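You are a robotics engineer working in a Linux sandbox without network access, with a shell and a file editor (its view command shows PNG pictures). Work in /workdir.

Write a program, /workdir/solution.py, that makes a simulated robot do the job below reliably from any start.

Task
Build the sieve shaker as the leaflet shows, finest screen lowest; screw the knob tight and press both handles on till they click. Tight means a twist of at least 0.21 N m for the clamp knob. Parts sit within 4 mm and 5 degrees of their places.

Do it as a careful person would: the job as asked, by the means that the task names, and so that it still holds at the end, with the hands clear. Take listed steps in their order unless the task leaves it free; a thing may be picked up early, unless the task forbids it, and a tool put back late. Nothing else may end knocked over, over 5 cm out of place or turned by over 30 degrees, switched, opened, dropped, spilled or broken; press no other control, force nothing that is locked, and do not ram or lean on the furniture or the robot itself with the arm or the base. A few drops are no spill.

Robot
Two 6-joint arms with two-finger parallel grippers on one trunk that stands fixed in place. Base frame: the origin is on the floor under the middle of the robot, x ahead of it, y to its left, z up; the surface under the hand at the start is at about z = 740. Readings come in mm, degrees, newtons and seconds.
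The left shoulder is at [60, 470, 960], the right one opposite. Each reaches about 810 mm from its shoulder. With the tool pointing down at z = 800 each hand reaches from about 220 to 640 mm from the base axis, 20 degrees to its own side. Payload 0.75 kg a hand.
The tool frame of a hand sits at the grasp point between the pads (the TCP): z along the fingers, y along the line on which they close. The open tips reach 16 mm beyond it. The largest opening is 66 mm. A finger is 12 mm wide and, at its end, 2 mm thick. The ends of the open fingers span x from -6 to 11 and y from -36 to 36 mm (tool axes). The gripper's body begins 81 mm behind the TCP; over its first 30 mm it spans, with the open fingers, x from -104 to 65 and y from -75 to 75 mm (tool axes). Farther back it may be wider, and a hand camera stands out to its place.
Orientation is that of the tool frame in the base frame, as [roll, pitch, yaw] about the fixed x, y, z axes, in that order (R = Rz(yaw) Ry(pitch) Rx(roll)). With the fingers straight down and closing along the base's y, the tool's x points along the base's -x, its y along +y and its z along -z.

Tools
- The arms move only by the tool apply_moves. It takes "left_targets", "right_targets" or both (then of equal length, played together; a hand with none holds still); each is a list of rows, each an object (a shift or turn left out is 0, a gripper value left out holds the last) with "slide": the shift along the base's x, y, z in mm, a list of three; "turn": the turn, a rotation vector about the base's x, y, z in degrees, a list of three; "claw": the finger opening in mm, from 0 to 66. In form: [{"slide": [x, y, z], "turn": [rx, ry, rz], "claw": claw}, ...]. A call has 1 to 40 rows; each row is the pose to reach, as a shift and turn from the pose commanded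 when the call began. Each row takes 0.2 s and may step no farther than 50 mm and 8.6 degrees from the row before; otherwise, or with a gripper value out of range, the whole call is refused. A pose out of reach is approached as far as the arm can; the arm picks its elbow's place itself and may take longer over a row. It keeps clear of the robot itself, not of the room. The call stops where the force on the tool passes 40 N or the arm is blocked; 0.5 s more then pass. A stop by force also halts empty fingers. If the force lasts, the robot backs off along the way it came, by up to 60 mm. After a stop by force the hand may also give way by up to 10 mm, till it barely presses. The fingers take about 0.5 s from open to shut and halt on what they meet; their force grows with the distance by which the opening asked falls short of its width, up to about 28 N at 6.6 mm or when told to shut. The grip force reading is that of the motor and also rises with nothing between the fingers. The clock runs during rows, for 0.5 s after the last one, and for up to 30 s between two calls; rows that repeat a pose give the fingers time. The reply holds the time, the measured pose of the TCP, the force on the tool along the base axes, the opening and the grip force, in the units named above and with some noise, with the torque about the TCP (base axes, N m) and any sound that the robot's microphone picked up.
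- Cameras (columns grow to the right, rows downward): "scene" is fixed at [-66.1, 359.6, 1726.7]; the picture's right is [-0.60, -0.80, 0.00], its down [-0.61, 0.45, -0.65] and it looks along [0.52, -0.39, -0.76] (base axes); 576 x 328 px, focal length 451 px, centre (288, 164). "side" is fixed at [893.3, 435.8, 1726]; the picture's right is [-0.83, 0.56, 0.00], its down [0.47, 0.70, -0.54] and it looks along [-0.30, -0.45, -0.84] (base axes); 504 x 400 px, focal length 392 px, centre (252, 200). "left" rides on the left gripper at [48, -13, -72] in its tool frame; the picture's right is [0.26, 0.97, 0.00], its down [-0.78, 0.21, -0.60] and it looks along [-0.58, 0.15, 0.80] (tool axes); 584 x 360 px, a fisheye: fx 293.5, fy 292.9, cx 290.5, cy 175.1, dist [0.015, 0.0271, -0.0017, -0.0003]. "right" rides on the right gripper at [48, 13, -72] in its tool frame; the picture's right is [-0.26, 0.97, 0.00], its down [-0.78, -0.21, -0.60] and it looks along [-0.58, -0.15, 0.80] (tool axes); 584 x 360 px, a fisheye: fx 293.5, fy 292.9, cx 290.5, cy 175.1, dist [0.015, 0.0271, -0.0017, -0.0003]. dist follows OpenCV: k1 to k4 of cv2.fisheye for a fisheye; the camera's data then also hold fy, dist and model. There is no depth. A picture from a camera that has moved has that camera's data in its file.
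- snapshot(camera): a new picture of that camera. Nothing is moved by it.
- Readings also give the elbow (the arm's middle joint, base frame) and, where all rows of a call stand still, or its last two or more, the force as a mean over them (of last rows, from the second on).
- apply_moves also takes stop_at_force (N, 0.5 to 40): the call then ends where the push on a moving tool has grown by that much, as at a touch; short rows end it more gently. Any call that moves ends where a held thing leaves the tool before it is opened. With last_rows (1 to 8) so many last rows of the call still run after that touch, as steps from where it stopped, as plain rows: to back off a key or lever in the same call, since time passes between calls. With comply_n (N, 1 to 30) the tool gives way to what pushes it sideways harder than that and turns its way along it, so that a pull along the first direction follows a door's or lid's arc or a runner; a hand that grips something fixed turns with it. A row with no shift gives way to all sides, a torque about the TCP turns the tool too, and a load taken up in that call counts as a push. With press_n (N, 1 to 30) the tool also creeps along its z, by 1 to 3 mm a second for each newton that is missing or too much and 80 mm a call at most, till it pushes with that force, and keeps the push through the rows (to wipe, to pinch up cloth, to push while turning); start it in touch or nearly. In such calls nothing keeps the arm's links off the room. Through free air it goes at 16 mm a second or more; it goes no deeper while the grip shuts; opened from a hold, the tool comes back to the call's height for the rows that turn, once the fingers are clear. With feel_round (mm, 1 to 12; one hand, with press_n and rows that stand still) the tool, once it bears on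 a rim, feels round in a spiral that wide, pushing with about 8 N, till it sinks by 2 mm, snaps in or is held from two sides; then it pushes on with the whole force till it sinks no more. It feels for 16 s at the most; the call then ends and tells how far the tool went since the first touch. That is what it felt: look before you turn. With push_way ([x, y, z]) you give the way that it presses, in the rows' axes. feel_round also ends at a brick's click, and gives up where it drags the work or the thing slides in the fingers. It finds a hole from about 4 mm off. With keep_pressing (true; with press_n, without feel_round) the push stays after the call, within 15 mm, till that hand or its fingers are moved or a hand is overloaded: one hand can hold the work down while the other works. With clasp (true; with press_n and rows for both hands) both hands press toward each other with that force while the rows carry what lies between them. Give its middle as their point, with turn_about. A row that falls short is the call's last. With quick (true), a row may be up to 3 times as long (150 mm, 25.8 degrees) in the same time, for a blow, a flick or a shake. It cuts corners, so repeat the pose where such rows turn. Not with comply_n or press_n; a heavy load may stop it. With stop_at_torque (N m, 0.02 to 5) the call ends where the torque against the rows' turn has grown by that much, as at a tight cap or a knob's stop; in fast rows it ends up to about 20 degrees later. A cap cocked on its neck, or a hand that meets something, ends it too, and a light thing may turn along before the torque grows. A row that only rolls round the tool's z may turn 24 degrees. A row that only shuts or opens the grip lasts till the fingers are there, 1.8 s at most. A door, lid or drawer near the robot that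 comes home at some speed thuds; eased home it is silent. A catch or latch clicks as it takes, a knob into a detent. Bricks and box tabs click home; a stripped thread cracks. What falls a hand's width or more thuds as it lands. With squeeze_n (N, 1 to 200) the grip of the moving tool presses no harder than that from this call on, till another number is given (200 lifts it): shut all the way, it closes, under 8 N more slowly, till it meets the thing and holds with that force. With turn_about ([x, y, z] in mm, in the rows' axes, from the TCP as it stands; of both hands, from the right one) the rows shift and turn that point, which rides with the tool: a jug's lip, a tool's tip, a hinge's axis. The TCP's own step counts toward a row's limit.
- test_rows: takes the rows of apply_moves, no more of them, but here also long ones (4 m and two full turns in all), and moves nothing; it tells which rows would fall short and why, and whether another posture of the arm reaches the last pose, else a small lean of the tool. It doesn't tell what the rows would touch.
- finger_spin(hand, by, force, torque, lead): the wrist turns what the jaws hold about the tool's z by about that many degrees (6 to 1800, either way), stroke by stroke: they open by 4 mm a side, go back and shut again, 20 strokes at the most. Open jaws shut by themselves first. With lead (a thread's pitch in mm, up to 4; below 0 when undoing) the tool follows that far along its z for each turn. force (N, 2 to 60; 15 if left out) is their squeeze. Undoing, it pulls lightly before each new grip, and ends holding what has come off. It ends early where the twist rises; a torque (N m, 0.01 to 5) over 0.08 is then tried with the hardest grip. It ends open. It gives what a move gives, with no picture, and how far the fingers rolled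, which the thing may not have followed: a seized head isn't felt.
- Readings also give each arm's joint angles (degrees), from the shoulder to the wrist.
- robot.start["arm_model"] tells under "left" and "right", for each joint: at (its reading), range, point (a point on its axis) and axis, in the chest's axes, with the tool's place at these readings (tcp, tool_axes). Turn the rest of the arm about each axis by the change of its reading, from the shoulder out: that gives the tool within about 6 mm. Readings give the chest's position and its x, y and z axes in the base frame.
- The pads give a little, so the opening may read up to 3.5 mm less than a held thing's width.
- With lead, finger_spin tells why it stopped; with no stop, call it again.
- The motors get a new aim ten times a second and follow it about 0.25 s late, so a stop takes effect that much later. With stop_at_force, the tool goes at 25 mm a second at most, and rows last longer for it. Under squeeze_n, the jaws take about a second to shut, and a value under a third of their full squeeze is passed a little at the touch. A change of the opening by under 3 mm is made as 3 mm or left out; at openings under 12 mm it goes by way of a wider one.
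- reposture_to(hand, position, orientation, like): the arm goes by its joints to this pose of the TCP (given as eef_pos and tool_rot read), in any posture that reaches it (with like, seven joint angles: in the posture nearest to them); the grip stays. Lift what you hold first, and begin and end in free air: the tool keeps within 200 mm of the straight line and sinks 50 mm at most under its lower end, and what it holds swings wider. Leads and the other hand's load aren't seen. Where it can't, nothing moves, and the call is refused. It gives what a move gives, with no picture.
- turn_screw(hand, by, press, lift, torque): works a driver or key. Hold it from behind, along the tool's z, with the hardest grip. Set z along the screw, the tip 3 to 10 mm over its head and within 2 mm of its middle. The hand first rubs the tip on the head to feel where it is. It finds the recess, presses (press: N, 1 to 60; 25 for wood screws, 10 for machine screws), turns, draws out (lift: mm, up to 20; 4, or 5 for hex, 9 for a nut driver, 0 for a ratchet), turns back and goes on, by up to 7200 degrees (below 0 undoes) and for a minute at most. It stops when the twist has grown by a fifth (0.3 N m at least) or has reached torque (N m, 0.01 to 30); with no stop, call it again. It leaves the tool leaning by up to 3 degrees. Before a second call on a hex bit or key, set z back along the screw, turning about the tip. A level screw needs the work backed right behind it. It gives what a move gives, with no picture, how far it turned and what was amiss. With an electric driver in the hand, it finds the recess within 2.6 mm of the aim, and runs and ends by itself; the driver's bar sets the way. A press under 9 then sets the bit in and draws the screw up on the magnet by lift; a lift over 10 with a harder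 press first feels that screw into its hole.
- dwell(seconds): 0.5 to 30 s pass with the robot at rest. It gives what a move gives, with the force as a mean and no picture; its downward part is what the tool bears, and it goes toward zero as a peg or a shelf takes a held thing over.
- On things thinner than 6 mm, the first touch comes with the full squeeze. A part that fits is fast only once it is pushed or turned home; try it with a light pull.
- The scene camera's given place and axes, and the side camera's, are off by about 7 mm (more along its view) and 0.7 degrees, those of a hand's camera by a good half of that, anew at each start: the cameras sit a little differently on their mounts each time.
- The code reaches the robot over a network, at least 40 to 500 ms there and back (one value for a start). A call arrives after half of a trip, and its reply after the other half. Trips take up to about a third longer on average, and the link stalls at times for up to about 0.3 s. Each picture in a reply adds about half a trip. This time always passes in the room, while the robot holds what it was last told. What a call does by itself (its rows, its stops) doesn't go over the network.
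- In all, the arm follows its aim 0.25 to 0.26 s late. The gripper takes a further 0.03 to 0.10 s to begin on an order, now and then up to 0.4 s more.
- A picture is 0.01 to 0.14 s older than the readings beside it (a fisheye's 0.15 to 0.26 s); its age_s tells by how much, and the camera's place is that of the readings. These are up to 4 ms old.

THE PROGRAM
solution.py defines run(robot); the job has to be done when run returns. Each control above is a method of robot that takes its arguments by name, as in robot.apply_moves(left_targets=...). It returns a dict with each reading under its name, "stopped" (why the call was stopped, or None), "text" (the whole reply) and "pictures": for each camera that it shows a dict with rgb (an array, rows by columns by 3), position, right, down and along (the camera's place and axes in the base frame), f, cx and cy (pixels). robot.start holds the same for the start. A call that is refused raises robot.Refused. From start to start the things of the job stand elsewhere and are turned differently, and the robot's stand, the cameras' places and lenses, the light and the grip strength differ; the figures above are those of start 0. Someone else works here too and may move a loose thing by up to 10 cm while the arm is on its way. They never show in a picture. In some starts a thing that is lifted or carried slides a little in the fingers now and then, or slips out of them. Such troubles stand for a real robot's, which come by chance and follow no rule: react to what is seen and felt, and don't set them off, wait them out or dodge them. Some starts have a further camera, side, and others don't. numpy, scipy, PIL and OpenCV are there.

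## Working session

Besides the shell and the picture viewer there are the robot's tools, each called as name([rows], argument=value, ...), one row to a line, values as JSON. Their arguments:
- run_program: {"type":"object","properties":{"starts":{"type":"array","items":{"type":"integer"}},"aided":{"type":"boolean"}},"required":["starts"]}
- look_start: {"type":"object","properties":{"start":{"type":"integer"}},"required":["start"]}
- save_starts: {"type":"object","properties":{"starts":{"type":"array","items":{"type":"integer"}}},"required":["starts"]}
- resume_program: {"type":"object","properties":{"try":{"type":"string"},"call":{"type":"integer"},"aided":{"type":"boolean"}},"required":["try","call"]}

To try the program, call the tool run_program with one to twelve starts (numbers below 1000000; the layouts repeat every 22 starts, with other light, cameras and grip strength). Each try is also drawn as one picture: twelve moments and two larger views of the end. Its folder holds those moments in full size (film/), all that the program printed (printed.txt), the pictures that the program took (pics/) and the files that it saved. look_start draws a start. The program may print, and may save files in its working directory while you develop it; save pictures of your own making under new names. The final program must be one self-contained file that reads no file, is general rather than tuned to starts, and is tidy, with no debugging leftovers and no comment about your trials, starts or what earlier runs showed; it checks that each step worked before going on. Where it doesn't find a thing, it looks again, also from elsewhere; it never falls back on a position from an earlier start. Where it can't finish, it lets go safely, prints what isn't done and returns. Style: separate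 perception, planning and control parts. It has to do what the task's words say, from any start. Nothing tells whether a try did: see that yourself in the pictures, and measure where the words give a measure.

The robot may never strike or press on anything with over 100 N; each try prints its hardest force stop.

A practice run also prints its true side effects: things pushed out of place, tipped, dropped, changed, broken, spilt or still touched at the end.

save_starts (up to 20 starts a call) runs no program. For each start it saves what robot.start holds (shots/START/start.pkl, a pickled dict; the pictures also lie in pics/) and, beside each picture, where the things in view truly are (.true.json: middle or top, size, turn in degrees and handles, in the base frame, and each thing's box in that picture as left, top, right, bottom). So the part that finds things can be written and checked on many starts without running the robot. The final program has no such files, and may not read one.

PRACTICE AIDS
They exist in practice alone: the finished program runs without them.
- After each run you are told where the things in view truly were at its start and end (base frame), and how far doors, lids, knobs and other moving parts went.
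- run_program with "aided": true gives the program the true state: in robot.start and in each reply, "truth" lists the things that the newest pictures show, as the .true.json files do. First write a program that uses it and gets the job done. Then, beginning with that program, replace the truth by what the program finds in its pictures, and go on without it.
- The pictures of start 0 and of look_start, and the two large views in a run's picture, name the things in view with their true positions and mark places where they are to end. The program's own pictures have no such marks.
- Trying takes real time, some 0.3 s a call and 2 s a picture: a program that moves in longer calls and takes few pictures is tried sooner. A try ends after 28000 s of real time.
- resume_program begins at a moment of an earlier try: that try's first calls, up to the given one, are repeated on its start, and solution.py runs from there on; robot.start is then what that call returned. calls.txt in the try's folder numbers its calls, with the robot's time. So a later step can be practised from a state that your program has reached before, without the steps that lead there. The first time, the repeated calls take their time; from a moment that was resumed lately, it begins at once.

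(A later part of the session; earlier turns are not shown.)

```bash
cd /workdir; cat src/f_skills.py
```

```text
# ======================================================================================
# Control: looking, fetching and setting down
# ======================================================================================

class Handler:
    """Finds parts with the hand cameras and moves them about the table."""

    # Tool position, heading, lean and finger opening.
    SURVEY = {"left": [((350, 100, 990), -35, 15, 66), ((330, 190, 930), -60, 12, 50), ((440, 230, 970), -10, 14, 36),
                       ((430, 340, 930), -25, 25, 66), ((330, 330, 960), 5, 5, 50), ((300, 260, 900), -35, 30, 66)],
              "right": [((400, -400, 990), -15, 8, 66), ((470, -430, 930), 10, 22, 50), ((420, -300, 960), 35, 5, 36),
                        ((400, -200, 1000), 25, 18, 66), ((330, -130, 960), 55, 10, 50), ((340, -380, 900), 60, 25, 66)]}

    def __init__(self, robot):
        self.link = Link(robot)
        self.left, self.right = self.arms = [Arm(self.link, side) for side in ("left", "right")]
        self.world = World([arm.model for arm in self.arms])
        self.planner = Planner(self.world)

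    def other(self, arm):
        return self.left if arm is self.right else self.right

    def nearer_arm(self, place):
        return min((arm for arm in self.arms if arm.load is None), key=lambda arm: norm(place - arm.model.shoulder))

    def look(self, arm):
        view = View(self.link.picture(arm.side), arm.model, arm.joints(), arm.width())
        view.mask_robot(self.other(arm).balls())
        view.table_tone = self.world.table_tones.get(arm.model)
        view.held = [(holder.load.shape, holder.held()) for holder in self.arms if holder.load]
        return view

    def travel(self, arm, tool, claw=None, insist=True):
        """Takes the hand to a pose along a planned path; if there is none, the other arm is parked first."""
        arm.anchor()
        goal = arm.model.joints_for(tool)
        if arm.model.room(goal) < -5:
            raise Trouble(f"a pose lies beyond the {arm.side} arm's reach")
        hand = arm.hand_balls(max(arm.width(), claw or 0))
        path = self.planner.route(arm.model, arm.joints(), goal, hand, self.other(arm).balls(), 28 if arm.load else 42)
        if path is not None:
            arm.follow(path, claw, relax=True)
        elif insist and self.other(arm).load is None:
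            self.park(self.other(arm), insist=False)
            self.travel(arm, tool, claw, insist=False)
        else:
            raise Trouble(f"the {arm.side} arm has no free path")

    def park(self, arm, insist=True):
        tool = pose((300, -410 * arm.model.sign, 1000), tool_axes(10 * arm.model.sign, 10))
        if norm(arm.pose()[:3, 3] - tool[:3, 3]) > 20:
            self.travel(arm, tool, insist=insist)

    def make_way(self, arm, place):
        """Parks the other arm if it is idle and near a place where this one is to work."""
        balls = self.other(arm).balls()
        if self.other(arm).load is None and (np.linalg.norm(balls[:, :2] - place[:2], axis=1) - balls[:, 3]).min() < 220:
            self.park(self.other(arm))

    def survey_views(self, arm):
        views = []
        for position, heading, lean, opening in self.SURVEY[arm.side]:
            tool = pose(position, tool_axes(heading, lean))
            if np.isfinite(self.planner.cost(arm.model, [tool], arm.hand_balls(66), (), self.other(arm).balls())):
                self.travel(arm, tool, opening)
                views.append(self.look(arm))
        self.park(arm)
        return views

    def survey(self):
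        """Calibrates both arms and finds the parts."""
        views = []
        for arm in self.arms:
            other_arm = self.other(arm).balls()
            own = self.survey_views(arm)
            measure_seat(arm.model, own)
            for view in own:
                view.mask_robot(other_arm)
            views += own
        self.world.survey(views)
        self.note("survey", missing=str([thing.name for thing in self.world.things if thing.pose is None]))
        if self.world.base.pose is None or len(self.world.located()) < len(self.world.things) - 3:
            raise Trouble("the parts cannot be made out")

    def view_of(self, arm, target, distance, dip, skip=0):
        """A picture of the target from one of the viewpoints that leave the other arm room to work."""
        other_arm = self.other(arm).balls()
        other_arm[other_arm[:, 3] > 1, 3] += 50
        tools = list(itertools.islice(self.planner.viewpoints(arm.model, target, distance, dip, other_arm), skip + 1))
        if tools:
            self.travel(arm, tools[-1], 66)
        return self.look(arm)

    def searches(self, thing):
        """Sets of pictures in which to look for a thing: first round its old place, then of the whole table."""
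        if thing.pose is not None:
            arm = self.nearer_arm(thing.place)
            self.make_way(arm, thing.place)
            yield [self.view_of(arm, thing.place, 330, dip, skip) for skip, dip in enumerate((50, 42, 56))]
        for arm in self.arms:
            if arm.load is None:
                self.make_way(arm, np.array([450, 0]))
                yield self.survey_views(arm)

    def find(self, thing):
        if not any(self.world.search(views, thing) for views in self.searches(thing)):
            raise Trouble(f"the {thing.name} cannot be found")
        self.note("found", thing.name, at=thing.place, tilt=tilt(thing.pose))

    def approach(self, arm, thing, grip):
        """Brings the open hand before a thing and measures it from there; tells whether it lay where it was thought to."""
        hold = HOLDS[thing.shape]
        self.make_way(arm, thing.place)
        thing.pose = expected = self.planner.picks(arm.model, thing, [grip])[grip].frame
        self.travel(arm, backed(hold.tool(expected, grip), hold.standoff), hold.opening)
        view = self.look(arm)
        if self.world.track(view, thing):
            self.note("approach", thing.name, arm.side, grip, d=thing.place - expected[:3, 3])
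            return norm(thing.place - expected[:3, 3]) < 10
        if not self.world.search([view], thing):
            self.find(thing)
        self.note("MOVED", thing.name, was=expected[:3, 3], now=thing.place)
        return False

    def take(self, arm, thing, grip):
        """From before a thing: closes on it and lifts it."""
        hold = HOLDS[thing.shape]
        tool, rise = hold.tool(thing.pose, grip), self.planner.rise(thing, thing.pose)
        arm.settle(tool, step=10)
        if not max(hold.width - 5, 2) < arm.grip(0) < hold.width + 5.5:
            raise Trouble(f"the fingers missed the {thing.name}")
        arm.load, arm.load_grip, arm.load_pose = thing, grip, inverse(tool) @ thing.pose
        thing.pose = None
        arm.glide(shifted(tool, rise * UP))

    def check_load(self, arm):
        """Measures how the held thing lies in the fingers; returns the picture."""
        thing = arm.load
        if not arm.holds():
            raise Trouble(f"the {thing.name} has left the fingers")
        view = self.look(arm)
        found = fit(view, thing, arm.held(), IN_HAND)
        if found.edges < 0.5:
            found = max(found, fit(view, thing, arm.held(), 2.2 * IN_HAND), key=lambda found: found.edges)
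        self.note("load", d=difference(arm.held(), found.pose), e=(found.edges, found.seen), w=arm.width())
        if found.edges > 0.35:
            arm.load_pose = inverse(arm.pose()) @ found.pose
        return view

    def release(self, arm):
        """Opens the fingers and draws them back."""
        hold, tool = HOLDS[arm.load.shape], arm.pose()
        arm.load.pose, arm.load = arm.held(), None
        arm.let_go(hold.opening)
        arm.glide(backed(tool, hold.standoff), relax=True)

    def set_down(self, arm, frame):
        """Stands the held thing on the table; one that has swivelled far in the fingers is left to tip back by itself."""
        thing = arm.load
        planned = HOLDS[thing.shape].tool(frame, arm.load_grip)
        self.make_way(arm, frame[:3, 3])
        self.travel(arm, shifted(planned, (LIFT + thing.shape.radius * np.sin(np.radians(tilt(planned @ arm.load_pose)))) * UP))
        self.check_load(arm)
        level = arm.carrying(pose(frame[:3, 3], upright(arm.held())[:3, :3]))
        tool = blend(planned, level, min(1, 8 / max(norm(difference(planned, level)[3:]), 1)))
        resting = tool @ arm.load_pose
        tool = shifted(tool, frame[:3, 3] - resting[:3, 3] + thing.shape.radius * np.sin(np.radians(tilt(resting))) * UP)
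        arm.glide(shifted(tool, 20 * UP))
        arm.trace([shifted(tool, height * UP) for height in (10, 4, 1, -2)])
        self.release(arm)
        thing.pose = upright(thing.pose)
        if not self.world.track(self.look(arm), thing):
            self.find(thing)

    def rake(self, thing):
        """Draws a thing nearer that lies too far off to be taken."""
        arm = self.nearer_arm(thing.place)
        tools = self.planner.rake(arm.model, thing)
        if tools is None:
            raise Trouble(f"neither hand can take the {thing.name}")
        self.note("RAKE", thing.name, at=thing.place)
        self.make_way(arm, thing.place)
        arm.grip(0)
        self.travel(arm, tools[0])
        for tool in tools[1:]:
            arm.glide(tool, step=8)
        thing.pose = shifted(thing.pose, tools[-1][:3, 3] - tools[0][:3, 3])
        self.find(thing)

    def shift(self, thing, wanted, keep_clear=()):
        """Moves a thing toward a free spot where the right hand gets it with one of the wanted grips."""
        ways = [(*self.planner.shift(arm.model, thing, self.right.model, wanted, keep_clear), arm) for arm in self.arms]
        _, grip, frame, arm = min(ways, key=lambda way: way[0])
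        if grip is None:
            self.rake(thing)
        elif self.approach(arm, thing, grip):
            self.make_way(arm, frame[:3, 3])
            self.take(arm, thing, grip)
            self.set_down(arm, frame)

    def fetch(self, thing, wanted):
        """Gets a thing into the right hand with one of the wanted grips, which it returns."""
        if thing.pose is None:
            self.find(thing)
        for _ in range(8):
            grip = self.planner.common_grip(self.planner.picks(self.right.model, thing, list(wanted)), wanted)[1]
            if grip is None:
                self.shift(thing, wanted)
            elif self.approach(self.right, thing, grip):
                self.take(self.right, thing, grip)
                return grip
        raise Trouble(f"the {thing.name} could not be fetched")

    def put_aside(self, arm):
        """Sets the held thing on a free spot; a handle that may be fast on its peg is let go there."""
        thing = arm.load
        rise = self.planner.rise(thing, arm.held())
        if thing.shape is HANDLE and rise > LIFT + 12:
            return self.release(arm)
        if rise > LIFT:
            arm.glide(shifted(arm.pose(), rise * UP), step=8)
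        for spot in itertools.islice(self.planner.free_spots(thing, arm.model.shoulder + (400, 250 * arm.model.sign, 0)), 40):
            for choice in self.planner.choices(arm.model, thing, spot, [arm.load_grip]).values():
                return self.set_down(arm, choice.frame)
        raise Trouble(f"there is no room to set the {thing.name} down")

    def free_hands(self):
        """After a mishap: opens the hands, sets down what they hold and finds what they have lost."""
        for arm in self.arms:
            thing = arm.load
            if thing is not None and arm.holds():
                self.put_aside(arm)
                continue
            if thing is not None:
                thing.pose, arm.load = upright(arm.held()), None
            if arm.shut:
                arm.let_go(min(arm.width() + 20, 66))
                arm.glide(backed(arm.pose(), 35))
            if thing is not None:
                self.find(thing)

    def note(self, *a, **k):
        pass
```

```bash
cd /workdir; cat src/g_task.py; cat dev/devlib.py dev/y1.py dev/mk.sh; cat /tmp/ed.py
```

```text
# ======================================================================================
# Control: building the shaker
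# ======================================================================================

class Builder(Handler):
    """Puts the parts on the base with the right hand, while the left hand's camera watches."""

    TIGHT = 0.37  # N m as read: the twist that is asked for, and a reserve for the wrist's friction
    RIM_BIAS = 1.0  # by how much the watching camera takes a held part for farther off than it is
    HOVER = 18.0

    def __init__(self, robot):
        super().__init__(robot)
        self.mismatches = []

    def sight_base(self):
        """Measures the base anew with the camera of a free hand."""
        world = self.world
        for arm, skip in ((self.right, 0), (self.right, 1), (self.left, 0)):
            self.make_way(arm, world.base.place)
            view = self.view_of(arm, apply(world.base.pose, (0, 0, 60)), 300, 42, skip)
            found = world.fit_base(view)
            self.note("sight", shift=difference(world.base.pose, found.pose), base=(found.edges, found.seen, found.colour))
            if found.edges > 0.4 and found.seen > 0.33:
                world.put(world.base, upright(found.pose))
                return view
        raise Trouble("the base is not to be seen")

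    def watching_view(self, skip=0):
        return self.view_of(self.left, apply(self.world.base.pose, (0, 0, 130)), 310, 31, skip)

    def watch_base(self, socket):
        """Measures the base with the left camera; the held part, seen by both cameras, shows how far the arms disagree."""
        arm, world = self.right, self.world
        for skip in range(2):
            view = self.watching_view(skip)
            base = world.fit_base(view)
            part = fit(view, arm.load, arm.held(), np.array([3, 3, 3, 1, 1, 5]), [(BASE, base.pose)])
            self.note("watch", shift=difference(world.base.pose, base.pose)[[0, 1, 2, 5]], base=(base.edges, base.seen), part=(part.edges, part.seen), mis=arm.held()[:3, 3] - part.pose[:3, 3])
            mismatch = np.median(self.mismatches or [np.zeros(3)], 0)
            if part.edges > 0.5 and part.seen > 0.33:
                mismatch = (arm.held() - part.pose)[:3, 3] + self.RIM_BIAS * direction(bearing(part.pose[:3, 3] - view.eye))
                self.mismatches.append(mismatch)
            if base.edges > 0.4 and base.seen > 0.4:
                return world.stand_base(shifted(base.pose, mismatch), socket.at(socket.top))
        raise Trouble("the base is not to be seen")

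    def on_socket(self, socket, height, frame):
        """The tool's pose that has the held part, turned like this frame, at a height on the socket's axis."""
        return self.right.carrying(pose(apply(self.world.base.pose, socket.at(height)), frame[:3, :3]))

    def hover(self, socket, frame):
        """Carries the held part over its socket and measures both; past a small part the hand's own camera sees the base."""
        arm, world = self.right, self.world
        small = arm.load.shape.radius < 30
        for number in range(4):
            tool = self.on_socket(socket, socket.top + self.HOVER, frame)
            self.travel(arm, tool)
            view = self.check_load(arm)
            base = world.fit(view, world.base, world.base.pose, KNOWN) if small else Fit(world.base.pose)
            self.note("own", shift=difference(world.base.pose, base.pose), base=(base.edges, base.seen)) if small else 0
            if base.edges > 0.42:
                world.stand_base(base.pose, socket.at(socket.top))
            else:
                self.watch_base(socket)
                if small and not number:
                    continue
            if norm(difference(tool, self.on_socket(socket, socket.top + self.HOVER, frame))[:3]) < 12:
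                return
        raise Trouble("the base does not keep still")

    def thread(self, socket, frame):
        """Feels the held part onto the rod or peg; returns the tool's pose for the seat, or None."""
        arm = self.right
        entry, seat = (self.on_socket(socket, height, frame) for height in (socket.entry, socket.seat))
        arm.glide(shifted(entry, 4 * UP), step=6)
        if arm.load.shape is HOOP:
            return seat
        for radius in (1.8, 3.2):
            arm.spiral(entry, 2, -6, radius, 24)
            miss = arm.glide(shifted(entry, -11 * UP), step=4)
            self.note("thread", miss=miss)
            if miss[2] < 5.5:
                return shifted(seat, 0.7 * miss * (1, 1, 0))
            arm.glide(shifted(entry, 5 * UP), step=5)
        arm.glide(self.on_socket(socket, socket.top + self.HOVER, frame))
        return None

    def lower(self, seat):
        """Lets the held part down and wiggles it into its seat."""
        arm = self.right
        while (height := arm.pose()[2, 3] - seat[2, 3]) > 18:
            if arm.glide(shifted(seat, max(height - 60, 9) * UP), step=10)[2] > 8:
                raise Trouble(f"the {arm.load.name} sticks on its way down")
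        miss = arm.spiral(seat, 7, -4, 2.0, 14)
        self.note("seat", miss=miss, tilt=tilt(arm.held()))

    def is_home(self, frame, socket):
        off = apply(inverse(self.world.base.pose), frame[:3, 3]) - socket.at(socket.seat)
        return norm(off[:2]) < 4 and abs(off[2]) < 2.6 and tilt(frame) < 2.5

    def check_seat(self, thing, socket, view):
        """Makes sure that a part sits on its socket: in this picture, or else in two from the left hand."""
        best = Fit(None)
        for view in itertools.chain([view], map(self.watching_view, range(2))):
            found = self.world.fit_seated(view, thing, socket.at(socket.seat))
            self.note("check", thing.name, off=found.edges and apply(inverse(self.world.base.pose), found.pose[:3, 3]) - socket.at(socket.seat), tilt=found.edges and tilt(found.pose), e=(found.edges, found.seen))
            if found.edges > 0.48 and self.is_home(found.pose, socket):
                return
            best = max(best, found, key=lambda found: found.edges)
        thing.on_base = None
        if best.edges > 0.55:
            thing.pose = best.pose
            raise Trouble(f"the {thing.name} sits askew")
        self.sight_base()
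        self.find(thing)
        raise Trouble(f"the {thing.name} is not on its place")

    def ways_onto(self, thing, socket):
        """The ways to mount a thing; while the socket is out of reach, the base is brought nearer."""
        for _ in range(8):
            if mounts := self.planner.mounts(self.right.model, thing, socket):
                return mounts
            self.tow()
        raise Trouble("the base cannot be brought within reach")

    def put_on(self, thing, socket):
        arm = self.right
        mounts = self.ways_onto(thing, socket)
        frame = mounts[self.fetch(thing, mounts)].frame
        self.link.clicked = False
        for _ in range(3):
            self.hover(socket, frame)
            seat = self.thread(socket, frame)
            if seat is not None:
                self.lower(seat)
                return self.release(arm)
        raise Trouble(f"the {thing.name} does not go on")

    def mount(self, things, socket):
        """Seats the nearest loose one of these things on a socket."""
        world = self.world
        thing = min((thing for thing in things if thing.on_base is None),
                    key=lambda thing: np.inf if thing.pose is None else norm((thing.place - apply(world.base.pose, socket.at(0)))[:2]))
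        if thing.pose is None or not self.is_home(thing.pose, socket):
            self.put_on(thing, socket)
            view = self.look(self.right)
        else:
            view = self.view_of(self.right, thing.place, 240, 42)
        self.check_seat(thing, socket, view)
        world.attach(thing, pose(socket.at(socket.seat)))
        socket.part = thing

    def tow(self):
        """Pulls the base by a peg toward the right shoulder, or first moves a thing that lies in its way."""
        arm, world, planner = self.right, self.world, self.planner
        self.park(self.left)
        tools, swept, blocking = planner.tow(arm.model)
        if tools is None:
            raise Trouble("the base cannot be brought within reach")
        if blocking:
            return self.shift(blocking[0], {HOLDS[blocking[0].shape].grips[0]: Choice(0, None)}, [(BASE, frame) for frame in swept])
        peg = planner.near_peg(arm.model)
        self.travel(arm, backed(tools[0], PEG_HOLD.standoff), PEG_HOLD.opening)
        base = world.fit_base(self.look(arm))
        if base.edges > 0.42:
            world.stand_base(base.pose, apply(inverse(world.base.pose), peg + BASE.PEG_TOP * UP))
        shift = planner.near_peg(arm.model) - peg
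        self.note("peg", shift=shift, base=(base.edges, base.seen))
        if norm(shift) > 12:
            return
        peg, tools = peg + shift, [shifted(tool, shift) for tool in tools]
        arm.settle(tools[0], step=10)
        if not 3 < arm.grip(0) < 12:
            raise Trouble("the fingers missed the peg")
        miss = arm.trace([blend(one, other, share) for one, other in zip(tools, tools[1:]) for share in (0.5, 1)])
        arm.glide(shifted(tools[-1], -0.8 * miss * (1, 1, 0)), step=8)
        tool = arm.pose()
        self.note("towed", miss=miss, left=tool[:3, 3] - tools[-1][:3, 3], f=arm.reading("force"))
        world.put(world.base, planner.towed(peg, (apply(tool, PEG_HOLD.pad) - peg) * (1, 1, 0))[-1])
        arm.let_go(PEG_HOLD.opening)
        arm.glide(backed(tool, PEG_HOLD.standoff))
        self.sight_base()

    def wound_back(self, place):
        """The knob's pose at this place for which the upright wrist has a whole stroke before it."""
        return facing(place, bearing(place - self.right.model.shoulder) + 140)

    def leave_knob(self, frame):
        """Notes that the knob is on the rod with this pose."""
        on_base = inverse(self.world.base.pose) @ frame
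        self.world.attach(self.world.knob, upright(on_base, on_base[2, 3]))
        self.right.load = None

    def start_knob(self, socket):
        """Sets the knob on the rod and gives it a first turn; it has caught if it ends lower than it rests on the rod's tip."""
        arm, knob = self.right, self.world.knob
        self.fetch(knob, self.ways_onto(knob, socket))
        for radius in (1.8, 3.0, 2.4, 3.6):
            frame = self.wound_back(self.world.base.place)
            self.hover(socket, frame)
            entry = self.on_socket(socket, socket.entry, frame)
            beside = shifted(entry, 6.5 * entry[:3, 1])
            arm.glide(shifted(beside, 4 * UP), step=6)
            on_tip = arm.glide(shifted(beside, -4 * UP), step=3)[2] - 4
            arm.trace([shifted(beside, 4 * UP), shifted(entry, 4 * UP)])
            miss = arm.spiral(entry, on_tip + 2, on_tip - 6, radius, 24)
            arm.press(arm.pose(), [4])
            self.leave_knob(arm.held())
            arm.roll(295)
            self.note("knob entry", miss=miss, on_tip=on_tip, z=arm.pose()[2, 3] - entry[2, 3], f=arm.reading("force"))
            if arm.pose()[2, 3] < entry[2, 3] + on_tip - 1.8:
                return self.leave_knob(arm.held())
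            arm.roll(-310)
            arm.load, knob.pose, knob.on_base = knob, None, None
            arm.glide(shifted(arm.pose(), self.HOVER * UP), step=6)
        raise Trouble("the knob does not go onto the rod")

    def regrip_knob(self):
        """With the hand over the knob: opens the fingers, winds the wrist back and takes the knob by its flats."""
        arm, knob, hold = self.right, self.world.knob, HOLDS[KNOB]
        wound = self.wound_back(knob.place)
        guess = spun(wound, wrapped(bearing(knob.pose[:, 0]) - bearing(wound[:, 0]), KNOB.period))
        arm.let_go(hold.opening)
        arm.roll(wrapped(bearing(knob.place - arm.model.shoulder) - bearing(guess[:, 1])) - arm.joints()[5])
        found = fit(self.look(arm), knob, guess, np.array([2, 2, 1.5, 0.5, 0.5, 12]))
        self.note("regrip", d=difference(guess, found.pose), e=found.edges, z=found.pose[2, 3])
        if found.edges < 0.45:
            knob.on_base = None
            self.find(knob)
            raise Trouble("the knob is not on the rod")
        frame = upright(found.pose, found.pose[2, 3])
        tool = hold.tool(frame, UPRIGHT_GRIP)
        arm.glide(shifted(tool, -0.8 * UP), relax=True)
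        if abs(arm.grip(0) - hold.width) > 5.5:
            raise Trouble("the fingers missed the knob")
        arm.load_pose = inverse(tool) @ frame

    def tighten(self):
        """Turns on in small steps, bearing down so that the base keeps still; tells whether the knob got tight."""
        arm, twists = self.right, []
        arm.press(arm.pose(), [5, 9, 9, 9, 9])
        while arm.joints()[5] < 158:
            arm.roll(8)
            twists.append(arm.twist())
            self.note("tight", tw=twists[-1], q=arm.joints()[5], lag=arm.model.read_joints(arm.aim)[5] - arm.joints()[5], z=arm.pose()[2, 3])
            if len(twists) > 1 and np.mean(twists[-2:]) > self.TIGHT or len(twists) > 14 and np.median(twists[-7:]) > 0.8 * self.TIGHT:
                return True
            if len(twists) > 2 and max(twists[-2:]) < 0.09:
                break
        return False

    def stroke(self):
        """Turns the knob as far as the wrist goes, feeling for the twist; tells whether it got tight."""
        arm, tight = self.right, False
        while not tight and arm.joints()[5] < 128:
            arm.roll(32)
            tight = arm.twist() > 0.13 and self.tighten()
        self.leave_knob(arm.held())
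        return tight

    def screw_knob(self, socket):
        arm, knob, hold = self.right, self.world.knob, HOLDS[KNOB]
        if knob.pose is None or norm((knob.place - self.world.base.place)[:2]) > 6:
            self.start_knob(socket)
        else:
            self.travel(arm, backed(hold.tool(self.wound_back(knob.place), UPRIGHT_GRIP), 30), hold.opening)
        for _ in range(12):
            self.regrip_knob()
            if self.stroke():
                arm.let_go(hold.opening)
                arm.glide(backed(arm.pose(), 40))
                socket.part = knob
                return
        raise Trouble("the knob does not get tight")

    def press_home(self, socket):
        """Pushes a handle down with the shut fingertips until it clicks."""
        arm, handle = self.right, socket.part
        if self.link.clicked:
            return
        choices = self.planner.choices(arm.model, handle, handle.pose, hold=FINGERTIP_PRESS)
        if not choices:
            raise Trouble("the fingertips do not reach the handle's top")
        grip = min(choices, key=lambda grip: choices[grip].cost)
        tool = FINGERTIP_PRESS.tool(shifted(choices[grip].frame, 2 * UP), grip)
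        arm.grip(0)
        self.travel(arm, shifted(tool, 22 * UP))
        arm.trace([shifted(tool, height * UP) for height in (14, 7, 3, 0)])
        for forces in ((6, 12, 18, 22, 22), (26, 30, 30, 30), (34, 38, 38, 38), (42, 46, 46, 46)):
            arm.press(tool, forces)
            self.note("press", f=arm.reading("force"), m=arm.pose()[:3, 3] - tool[:3, 3])
            if self.link.clicked:
                break
        arm.press(tool, (16, 6, 0))
        arm.glide(shifted(tool, 25 * UP))
        if not self.link.clicked:
            raise Trouble("the handle does not click")

    def inspect(self, sockets):
        """A last look at the whole shaker and at the parts on these sockets."""
        view = self.sight_base()
        for socket in sockets:
            found = self.world.fit_seated(view, socket.part, socket.at(socket.seat))
            self.note("last", socket.part.name, off=found.edges and apply(inverse(self.world.base.pose), found.pose[:3, 3]) - socket.at(socket.seat), e=(found.edges, found.seen))
            if found.seen > 0.4 and not (found.edges > 0.33 and self.is_home(found.pose, socket)):
                raise Trouble(f"the {socket.part.name} does not look right")

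    def steps(self):
        """The job as (what is to be done, method, arguments)."""
        world = self.world
        knob, handles = Socket(185), [Socket(BASE.DECK, 0, peg, BASE.PEG_TOP) for peg in BASE.pegs]
        steps = [("finding the parts", self.survey), ("pan", self.mount, [world.pan], Socket(BASE.DECK))]
        for level, screen in enumerate(world.screens):
            steps += [(screen.name, self.mount, [screen], Socket(45.2 + 33.8 * level, 4.5)),
                      (f"hoop {level + 1}", self.mount, world.hoops, Socket(54 + 33.8 * level))]
        steps += [("cover", self.mount, [world.cover], Socket(146, 6)), ("washer", self.mount, [world.washer], Socket(175)),
                  ("knob", self.screw_knob, knob), ("a look at the pegs", self.sight_base)]
        for number, socket in enumerate(handles, 1):
            steps += [(f"handle {number}", self.mount, world.handles, socket), (f"pressing handle {number} home", self.press_home, socket)]
        return steps + [("last look", self.inspect, [knob] + handles)]

    def attempt(self, step, *arguments):
        """Does a step; after a mishap it frees the hands, measures the base and tries again."""
        for number in range(5):
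            try:
                if number:
                    self.free_hands()
                if number and self.world.base.pose is not None:
                    self.sight_base()
                return step(*arguments)
            except Trouble as trouble:
                self.note("TROUBLE", str(trouble))
                last = trouble
        raise last

    def withdraw(self):
        """Frees both hands and takes them clear, as far as that can be done."""
        for action, *arguments in ((self.free_hands,), (self.park, self.right), (self.park, self.left)):
            try:
                action(*arguments)
            except Trouble as trouble:
                print(f"While withdrawing: {trouble}.")


def run(robot):
    builder = Builder(robot)
    steps = builder.steps()
    for index, (_, step, *arguments) in enumerate(steps):
        try:
            builder.attempt(step, *arguments)
        except Trouble as trouble:
            print(f"Stopped, as {trouble}. Not done: {', '.join(name for name, *_ in steps[index:])}.")
            break
    else:
        print("The sieve shaker is built.")
    builder.withdraw()
import pickle, time, os, traceback
np.set_printoptions(precision=2,suppress=True,linewidth=200)
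LOGF=open('notes.txt','w')
def fmt(v):
    if isinstance(v,(str,bool,int)) or v is None: return str(v)
    try: return '('+' '.join('%.2f'%x if abs(x)<3 else '%.1f'%x for x in np.ravel(v))+')' if np.ndim(v) else '%.2f'%v
    except Exception: return str(v)
class Rec:
    def __init__(s,robot,first=0): s.r=robot; s.first=first; s.start=robot.start; s.Refused=robot.Refused; s.log=[dict(robot.start,call='start',args={},tag='')]; s.tag=''; s.truth={}; s._t(robot.start)
    def _t(s,r):
        for t in r.get('truth',[]):
            L=s.truth.setdefault(t['name'],[]); L[:]=[o for o in L if np.hypot(*(np.array(o['centre'])-t['centre'])[:2])>20 and t['name'].startswith('wooden')]+[t]
    def n(s): return s.first+len(s.log)-1
    def note(s,*a,**k): print(s.n(),*a,*[f'{n}={fmt(v)}' for n,v in k.items()],file=LOGF,flush=True)
    def __getattr__(s,n):
        def f(**k):
            r=getattr(s.r,n)(**k); e=dict(r,call=n,args=k,tag=s.tag)
            if 'pictures' in r: e['pictures']={c:dict(p,rgb=cv2.imencode('.png',p['rgb'])[1]) for c,p in r['pictures'].items()}
            s.log.append(e); s._t(r)
            odd=[l for l in r['text'].split('\n') if not l.startswith(('t:','left_','right_','chest','left joints','right joints')) and n!='snapshot']
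            if odd: s.note('#',' | '.join(odd)[:300])
            return r
        return f
    def dump(s): pickle.dump((s.first,s.log),open('log.pkl','wb'))
SHAPES=dict(BASE=BASE,PAN=PAN,SCREEN=SCREEN,COVER=COVER,HOOP=HOOP,WASHER=WASHER,KNOB=KNOB,HANDLE=HANDLE)
def state_of(B):
    W=B.world
    return dict(arms=[dict(error=a.model.error.copy(),aim=a.aim,aim_known=a.aim_known,load=None if a.load is None else W.things.index(a.load),load_pose=a.load_pose,load_grip=a.load_grip,tone=W.table_tones.get(a.model)) for a in B.arms],
      things=[{k:v for k,v in vars(t).items() if k!='shape'} for t in W.things],leaf=W.leaflet_distance,mis=B.mismatches)
def restore(B,S):
    W=B.world
    for a,d in zip(B.arms,S['arms']):
        a.model.error=d['error']; a.aim=d['aim']; a.aim_known=d['aim_known']; a.load=None if d['load'] is None else W.things[d['load']]; a.load_pose=d['load_pose']; a.load_grip=d.get('load_grip'); W.table_tones[a.model]=d['tone']
    for t,d in zip(W.things,S['things']): vars(t).update(d)
    B.mismatches=S.get('mis',[]); W.leaflet_distance=S['leaf']; W.sightings=[]
def mark(R,B,name):
    import copy
    pickle.dump(state_of(B),open(f'state_{R.n()}.pkl','wb')); R.note('== state',name,'t=%.0f'%B.link.readings['t'])
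def begin(robot,run=None,call=0):
    R=Rec(robot,call); B=Builder(R); B.note=R.note
    if run: restore(B,pickle.load(open(f'/workdir/runs/{run}/state_{call}.pkl','rb')))
    return R,B
def tr(R,n):
    return ' ; '.join(f"{t['centre']} z{t['foot_top_z']} tilt{t['tilt']} yaw{t['yaw']}" for t in R.truth.get(n,[])[-1:])
TN={'pan':'catch pan','hoop':'wooden hoop','cover':'shaker cover','washer':'thick washer','knob':'clamp knob','handle':'wooden handle','base':'shaker base'}
def flow(R,B,first=None,last=None):
    steps=B.steps(); names=[s[0] for s in steps]; i=names.index(first) if first else 0; j=names.index(last)+1 if last else None
    for s in steps[:i]:
        for so in s[2:]:
            if isinstance(so,Socket): so.part=min(B.world.riders(),key=lambda t:norm(t.on_base[:3,3]-so.at(so.seat)))
    try:
        for name,step,*a in steps[i:j]:
            R.tag=name; B.attempt(step,*a); mark(R,B,name)
        print('DONE')
    except Exception as e: R.note(traceback.format_exc()[-900:]); print('FAILED',R.tag,repr(e))
    try: R.tag='withdraw'; B.withdraw()
    finally: R.dump()
def run(robot):
    flow(*begin(robot))
#!/bin/bash
cd /workdir; cat src/[a-z]_*.py dev/devlib.py dev/$1.py > solution.py
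import re
def sub(f,a,b,n=1):
    p='/workdir/src/'+f; s=open(p).read(); assert s.count(a)>=1,(f,a[:60]); assert n==0 or s.count(a)==n,(f,a[:60],s.count(a)); open(p,'w').write(s.replace(a,b))
def fn(f,name,new,indent=4):
    """replace a def (method if indent=4) by new text"""
    p='/workdir/src/'+f; s=open(p).read(); pad=' '*indent
    m=list(re.finditer(r'^(%s@\w+\n)?%sdef %s\(.*?(?=^\n*(?: {0,%d}\S)|\Z)'%(pad,pad,name,indent),s,re.S|re.M)); 
    assert len(m)==1,(name,len(m)); m=m[0]
    open(p,'w').write(s[:m.start()]+new.strip('\n')+('\n' if new.strip() else '')+s[m.end():])
```

```bash
cd /workdir; ls runs | tail -12; cp -r src old/src_ctx5; grep -n "regrip\|knob entry\|TROUBLE\|found\|tight" runs/021_start3/notes.txt | head -60; cat dev/t16.py dev/t15.py dev/S.py
```

```text
020_start0
020_start2
020_start3
020_start5
021_start0
021_start1
021_start10
021_start3
021_start5
021_start7
021_start8
021_start9
80:289 knob entry miss=(-1.16 0.43 3.9) on_tip=0.32 z=-2.41 f=(0.50 0.90 -1.40)
81:293 regrip d=(-0.43 0.07 -0.83 0.00 0.07 -0.03) e=0.74 z=930.13
82:308 regrip d=(0.20 -0.28 1.22 0.02 0.13 -0.52) e=0.77 z=928.43
83:324 regrip d=(-0.32 -1.50 3.7 0.01 -0.03 0.01) e=0.71 z=926.01
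84:339 regrip d=(0.82 2.93 1.91 -0.05 0.15 0.29) e=0.50 z=921.13
85:354 regrip d=(0.80 3.2 1.08 -0.08 0.12 -0.73) e=0.45 z=917.49
86:370 regrip d=(5.9 1.05 0.09 -0.03 0.12 -0.53) e=0.43 z=914.22
87:402 TROUBLE the knob cannot be found
93:420 knob entry miss=(0.93 -0.58 5.1) on_tip=-12.98 z=-14.31 f=(-0.30 0.00 -0.50)
96:430 knob entry miss=(-1.65 3.5 2.53) on_tip=-19.66 z=-23.67 f=(0.20 -0.70 2.90)
97:434 regrip d=(-0.69 0.47 -0.59 0.05 -0.11 -0.19) e=0.76 z=923.81
98:443 tight tw=0.28 q=17.10 lag=1.90 z=952.98
99:444 tight tw=0.35 q=24.51 lag=2.49 z=952.97
100:445 tight tw=0.44 q=31.76 lag=3.24 z=952.96
from S import *
import re
np.set_printoptions(precision=1,floatmode='fixed',sign=' ')
for run in sys.argv[1:]:
    L=runlog(run); M,W=world_at(run,28); out=[]
    for l in open(f'../runs/{run}/notes.txt'):
        w=l.split()
        if w[1:2]==['regrip']:
            i=int(w[0]); z=float(re.search(r' z=(\S+)',l)[1])
            if 'right_eef_pos' in L[i+1]: out.append('%.1f/%+.1f'%(z-900,M['right'].true_pose(Jof(M,L[i+1],'right'))[2,3]-(z+30.2)))
        if w[1:3]==['knob','entry']: out.append(re.search(r'on_tip.* f',l)[0])
    print(run,*out)
# aim bookkeeping against readings
run='021_start3'; L=runlog(run); M,W=world_at(run,28); m=M['right']; St=pickle.load(open(f'/workdir/runs/{run}/state_250.pkl','rb')); aim=St['arms'][1]['aim']
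for i in range(251,342):
    r=L[i]; rows=r['args'].get('right_targets')
    if r['call']=='reposture_to': print(i,'reposture')
    if not rows: continue
    aim=pose(aim[:3,3]+rows[-1]['slide'],turn(rows[-1]['turn'])@aim[:3,:3]); q=Jof(M,r,'right'); qa=m.read_joints(aim)
    if i in(276,278,282,284,289,290,292,294,304,305,306,307,309,321,323,325,338,340): print(i,'aim-q+sag',np.array2string(qa-q+Arm.SAG*m.weight_torques(q),precision=2),'q',q,r['right_joint angles'][2])
from S import *
import os
run=sys.argv[1]; a,b=map(int,sys.argv[2:4]); name=sys.argv[4]; h=sys.argv[5] if len(sys.argv)>5 else 'right'
np.set_printoptions(precision=1,floatmode='fixed',sign=' ')
L=runlog(run); M,W=world_at(run,28)
for i in range(a,b):
    r=L[i]; t=[(t['centre'],t['foot_top_z'][0],t['tilt'],t['yaw']) for t in r.get('truth',[]) if name in t['name']]
    if h+'_eef_pos' not in r: print(i,r['call'],list(r['pictures']),t); continue
    J=Jof(M,r,h); P=M[h].true_pose(J); T=r['args'].get(h+'_targets',[])
    print(i,len(T),T[-1].get('claw','') if T else '',P[:3,3],'q6 %.0f'%J[5],'w',r[h+'_width'],r[h+'_force'],'tw',r[h+'_wrist_torque'][2],t)
import glob,pickle,time,sys
exec(compile(''.join(open(f).read() for f in sorted(glob.glob('/workdir/src/[a-z]_*.py'))),'src','exec'))
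from common import load,runlog,save,grid,gam,alltruth
np.set_printoptions(precision=2,suppress=True,linewidth=200)
KIND={'shaker base':(BASE,'board'),'catch pan':(PAN,'steel'),'fine screen':(SCREEN,'blue'),'medium screen':(SCREEN,'yellow'),'coarse screen':(SCREEN,'red'),'shaker cover':(COVER,'green'),'wooden hoop':(HOOP,'beech'),'thick washer':(WASHER,'white'),'clamp knob':(KNOB,'black'),'wooden handle':(HANDLE,'walnut')}
def tpose(t): return pose([*t['centre'][:2],t['foot_top_z'][0]],about_z(t['yaw']))
def drawv(v,items,s=1.5):
    im=gam(np.clip(v.rgb,0,255)).copy(); im[v.free==0]//=2
    im=cv2.resize(im,None,fx=s,fy=s,interpolation=cv2.INTER_CUBIC)
    for it in items:
        sh,P,col=it[:3]; pts=visible_edges(v,[(sh,np.eye(4))],P,it[3] if len(it)>3 else [])[0]
        for u in v.pixels(apply(P,pts)): cv2.circle(im,tuple(np.round((u+.5)*s-.5).astype(int).tolist()),1,col,-1)
    return np.ascontiguousarray(im[::-1,::-1])
def world_at(run,call):
    St=pickle.load(open(f'/workdir/runs/{run}/state_{call}.pkl','rb')); M={h:ArmModel(h) for h in('left','right')}; W=World(list(M.values()))
    for m,d in zip(M.values(),St['arms']): m.error=d['error']; W.table_tones[m]=d['tone']
    for t,d in zip(W.things,St['things']): vars(t).update(d)
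    W.leaflet_distance=St['leaf']; return M,W
def Jof(M,r,h): return M[h].read_joints(pose(r[h+'_eef_pos'],Rotation.from_euler('xyz',r[h+'_tool_rot'],degrees=True).as_matrix()))
def view_at(L,i,M,W):
    (c,p),=L[i]['pictures'].items(); o='left' if c=='right' else 'right'; j=i
    while 'left_eef_pos' not in L[j]: j-=1
    v=View(p,M[c],Jof(M,L[j],c),L[j][c+'_width']); v.mask_robot(arm_balls(M[o],Jof(M,L[j],o),gripper_balls(M[o],L[j][o+'_width']))); v.table_tone=W.table_tones[M[c]]; return v
```

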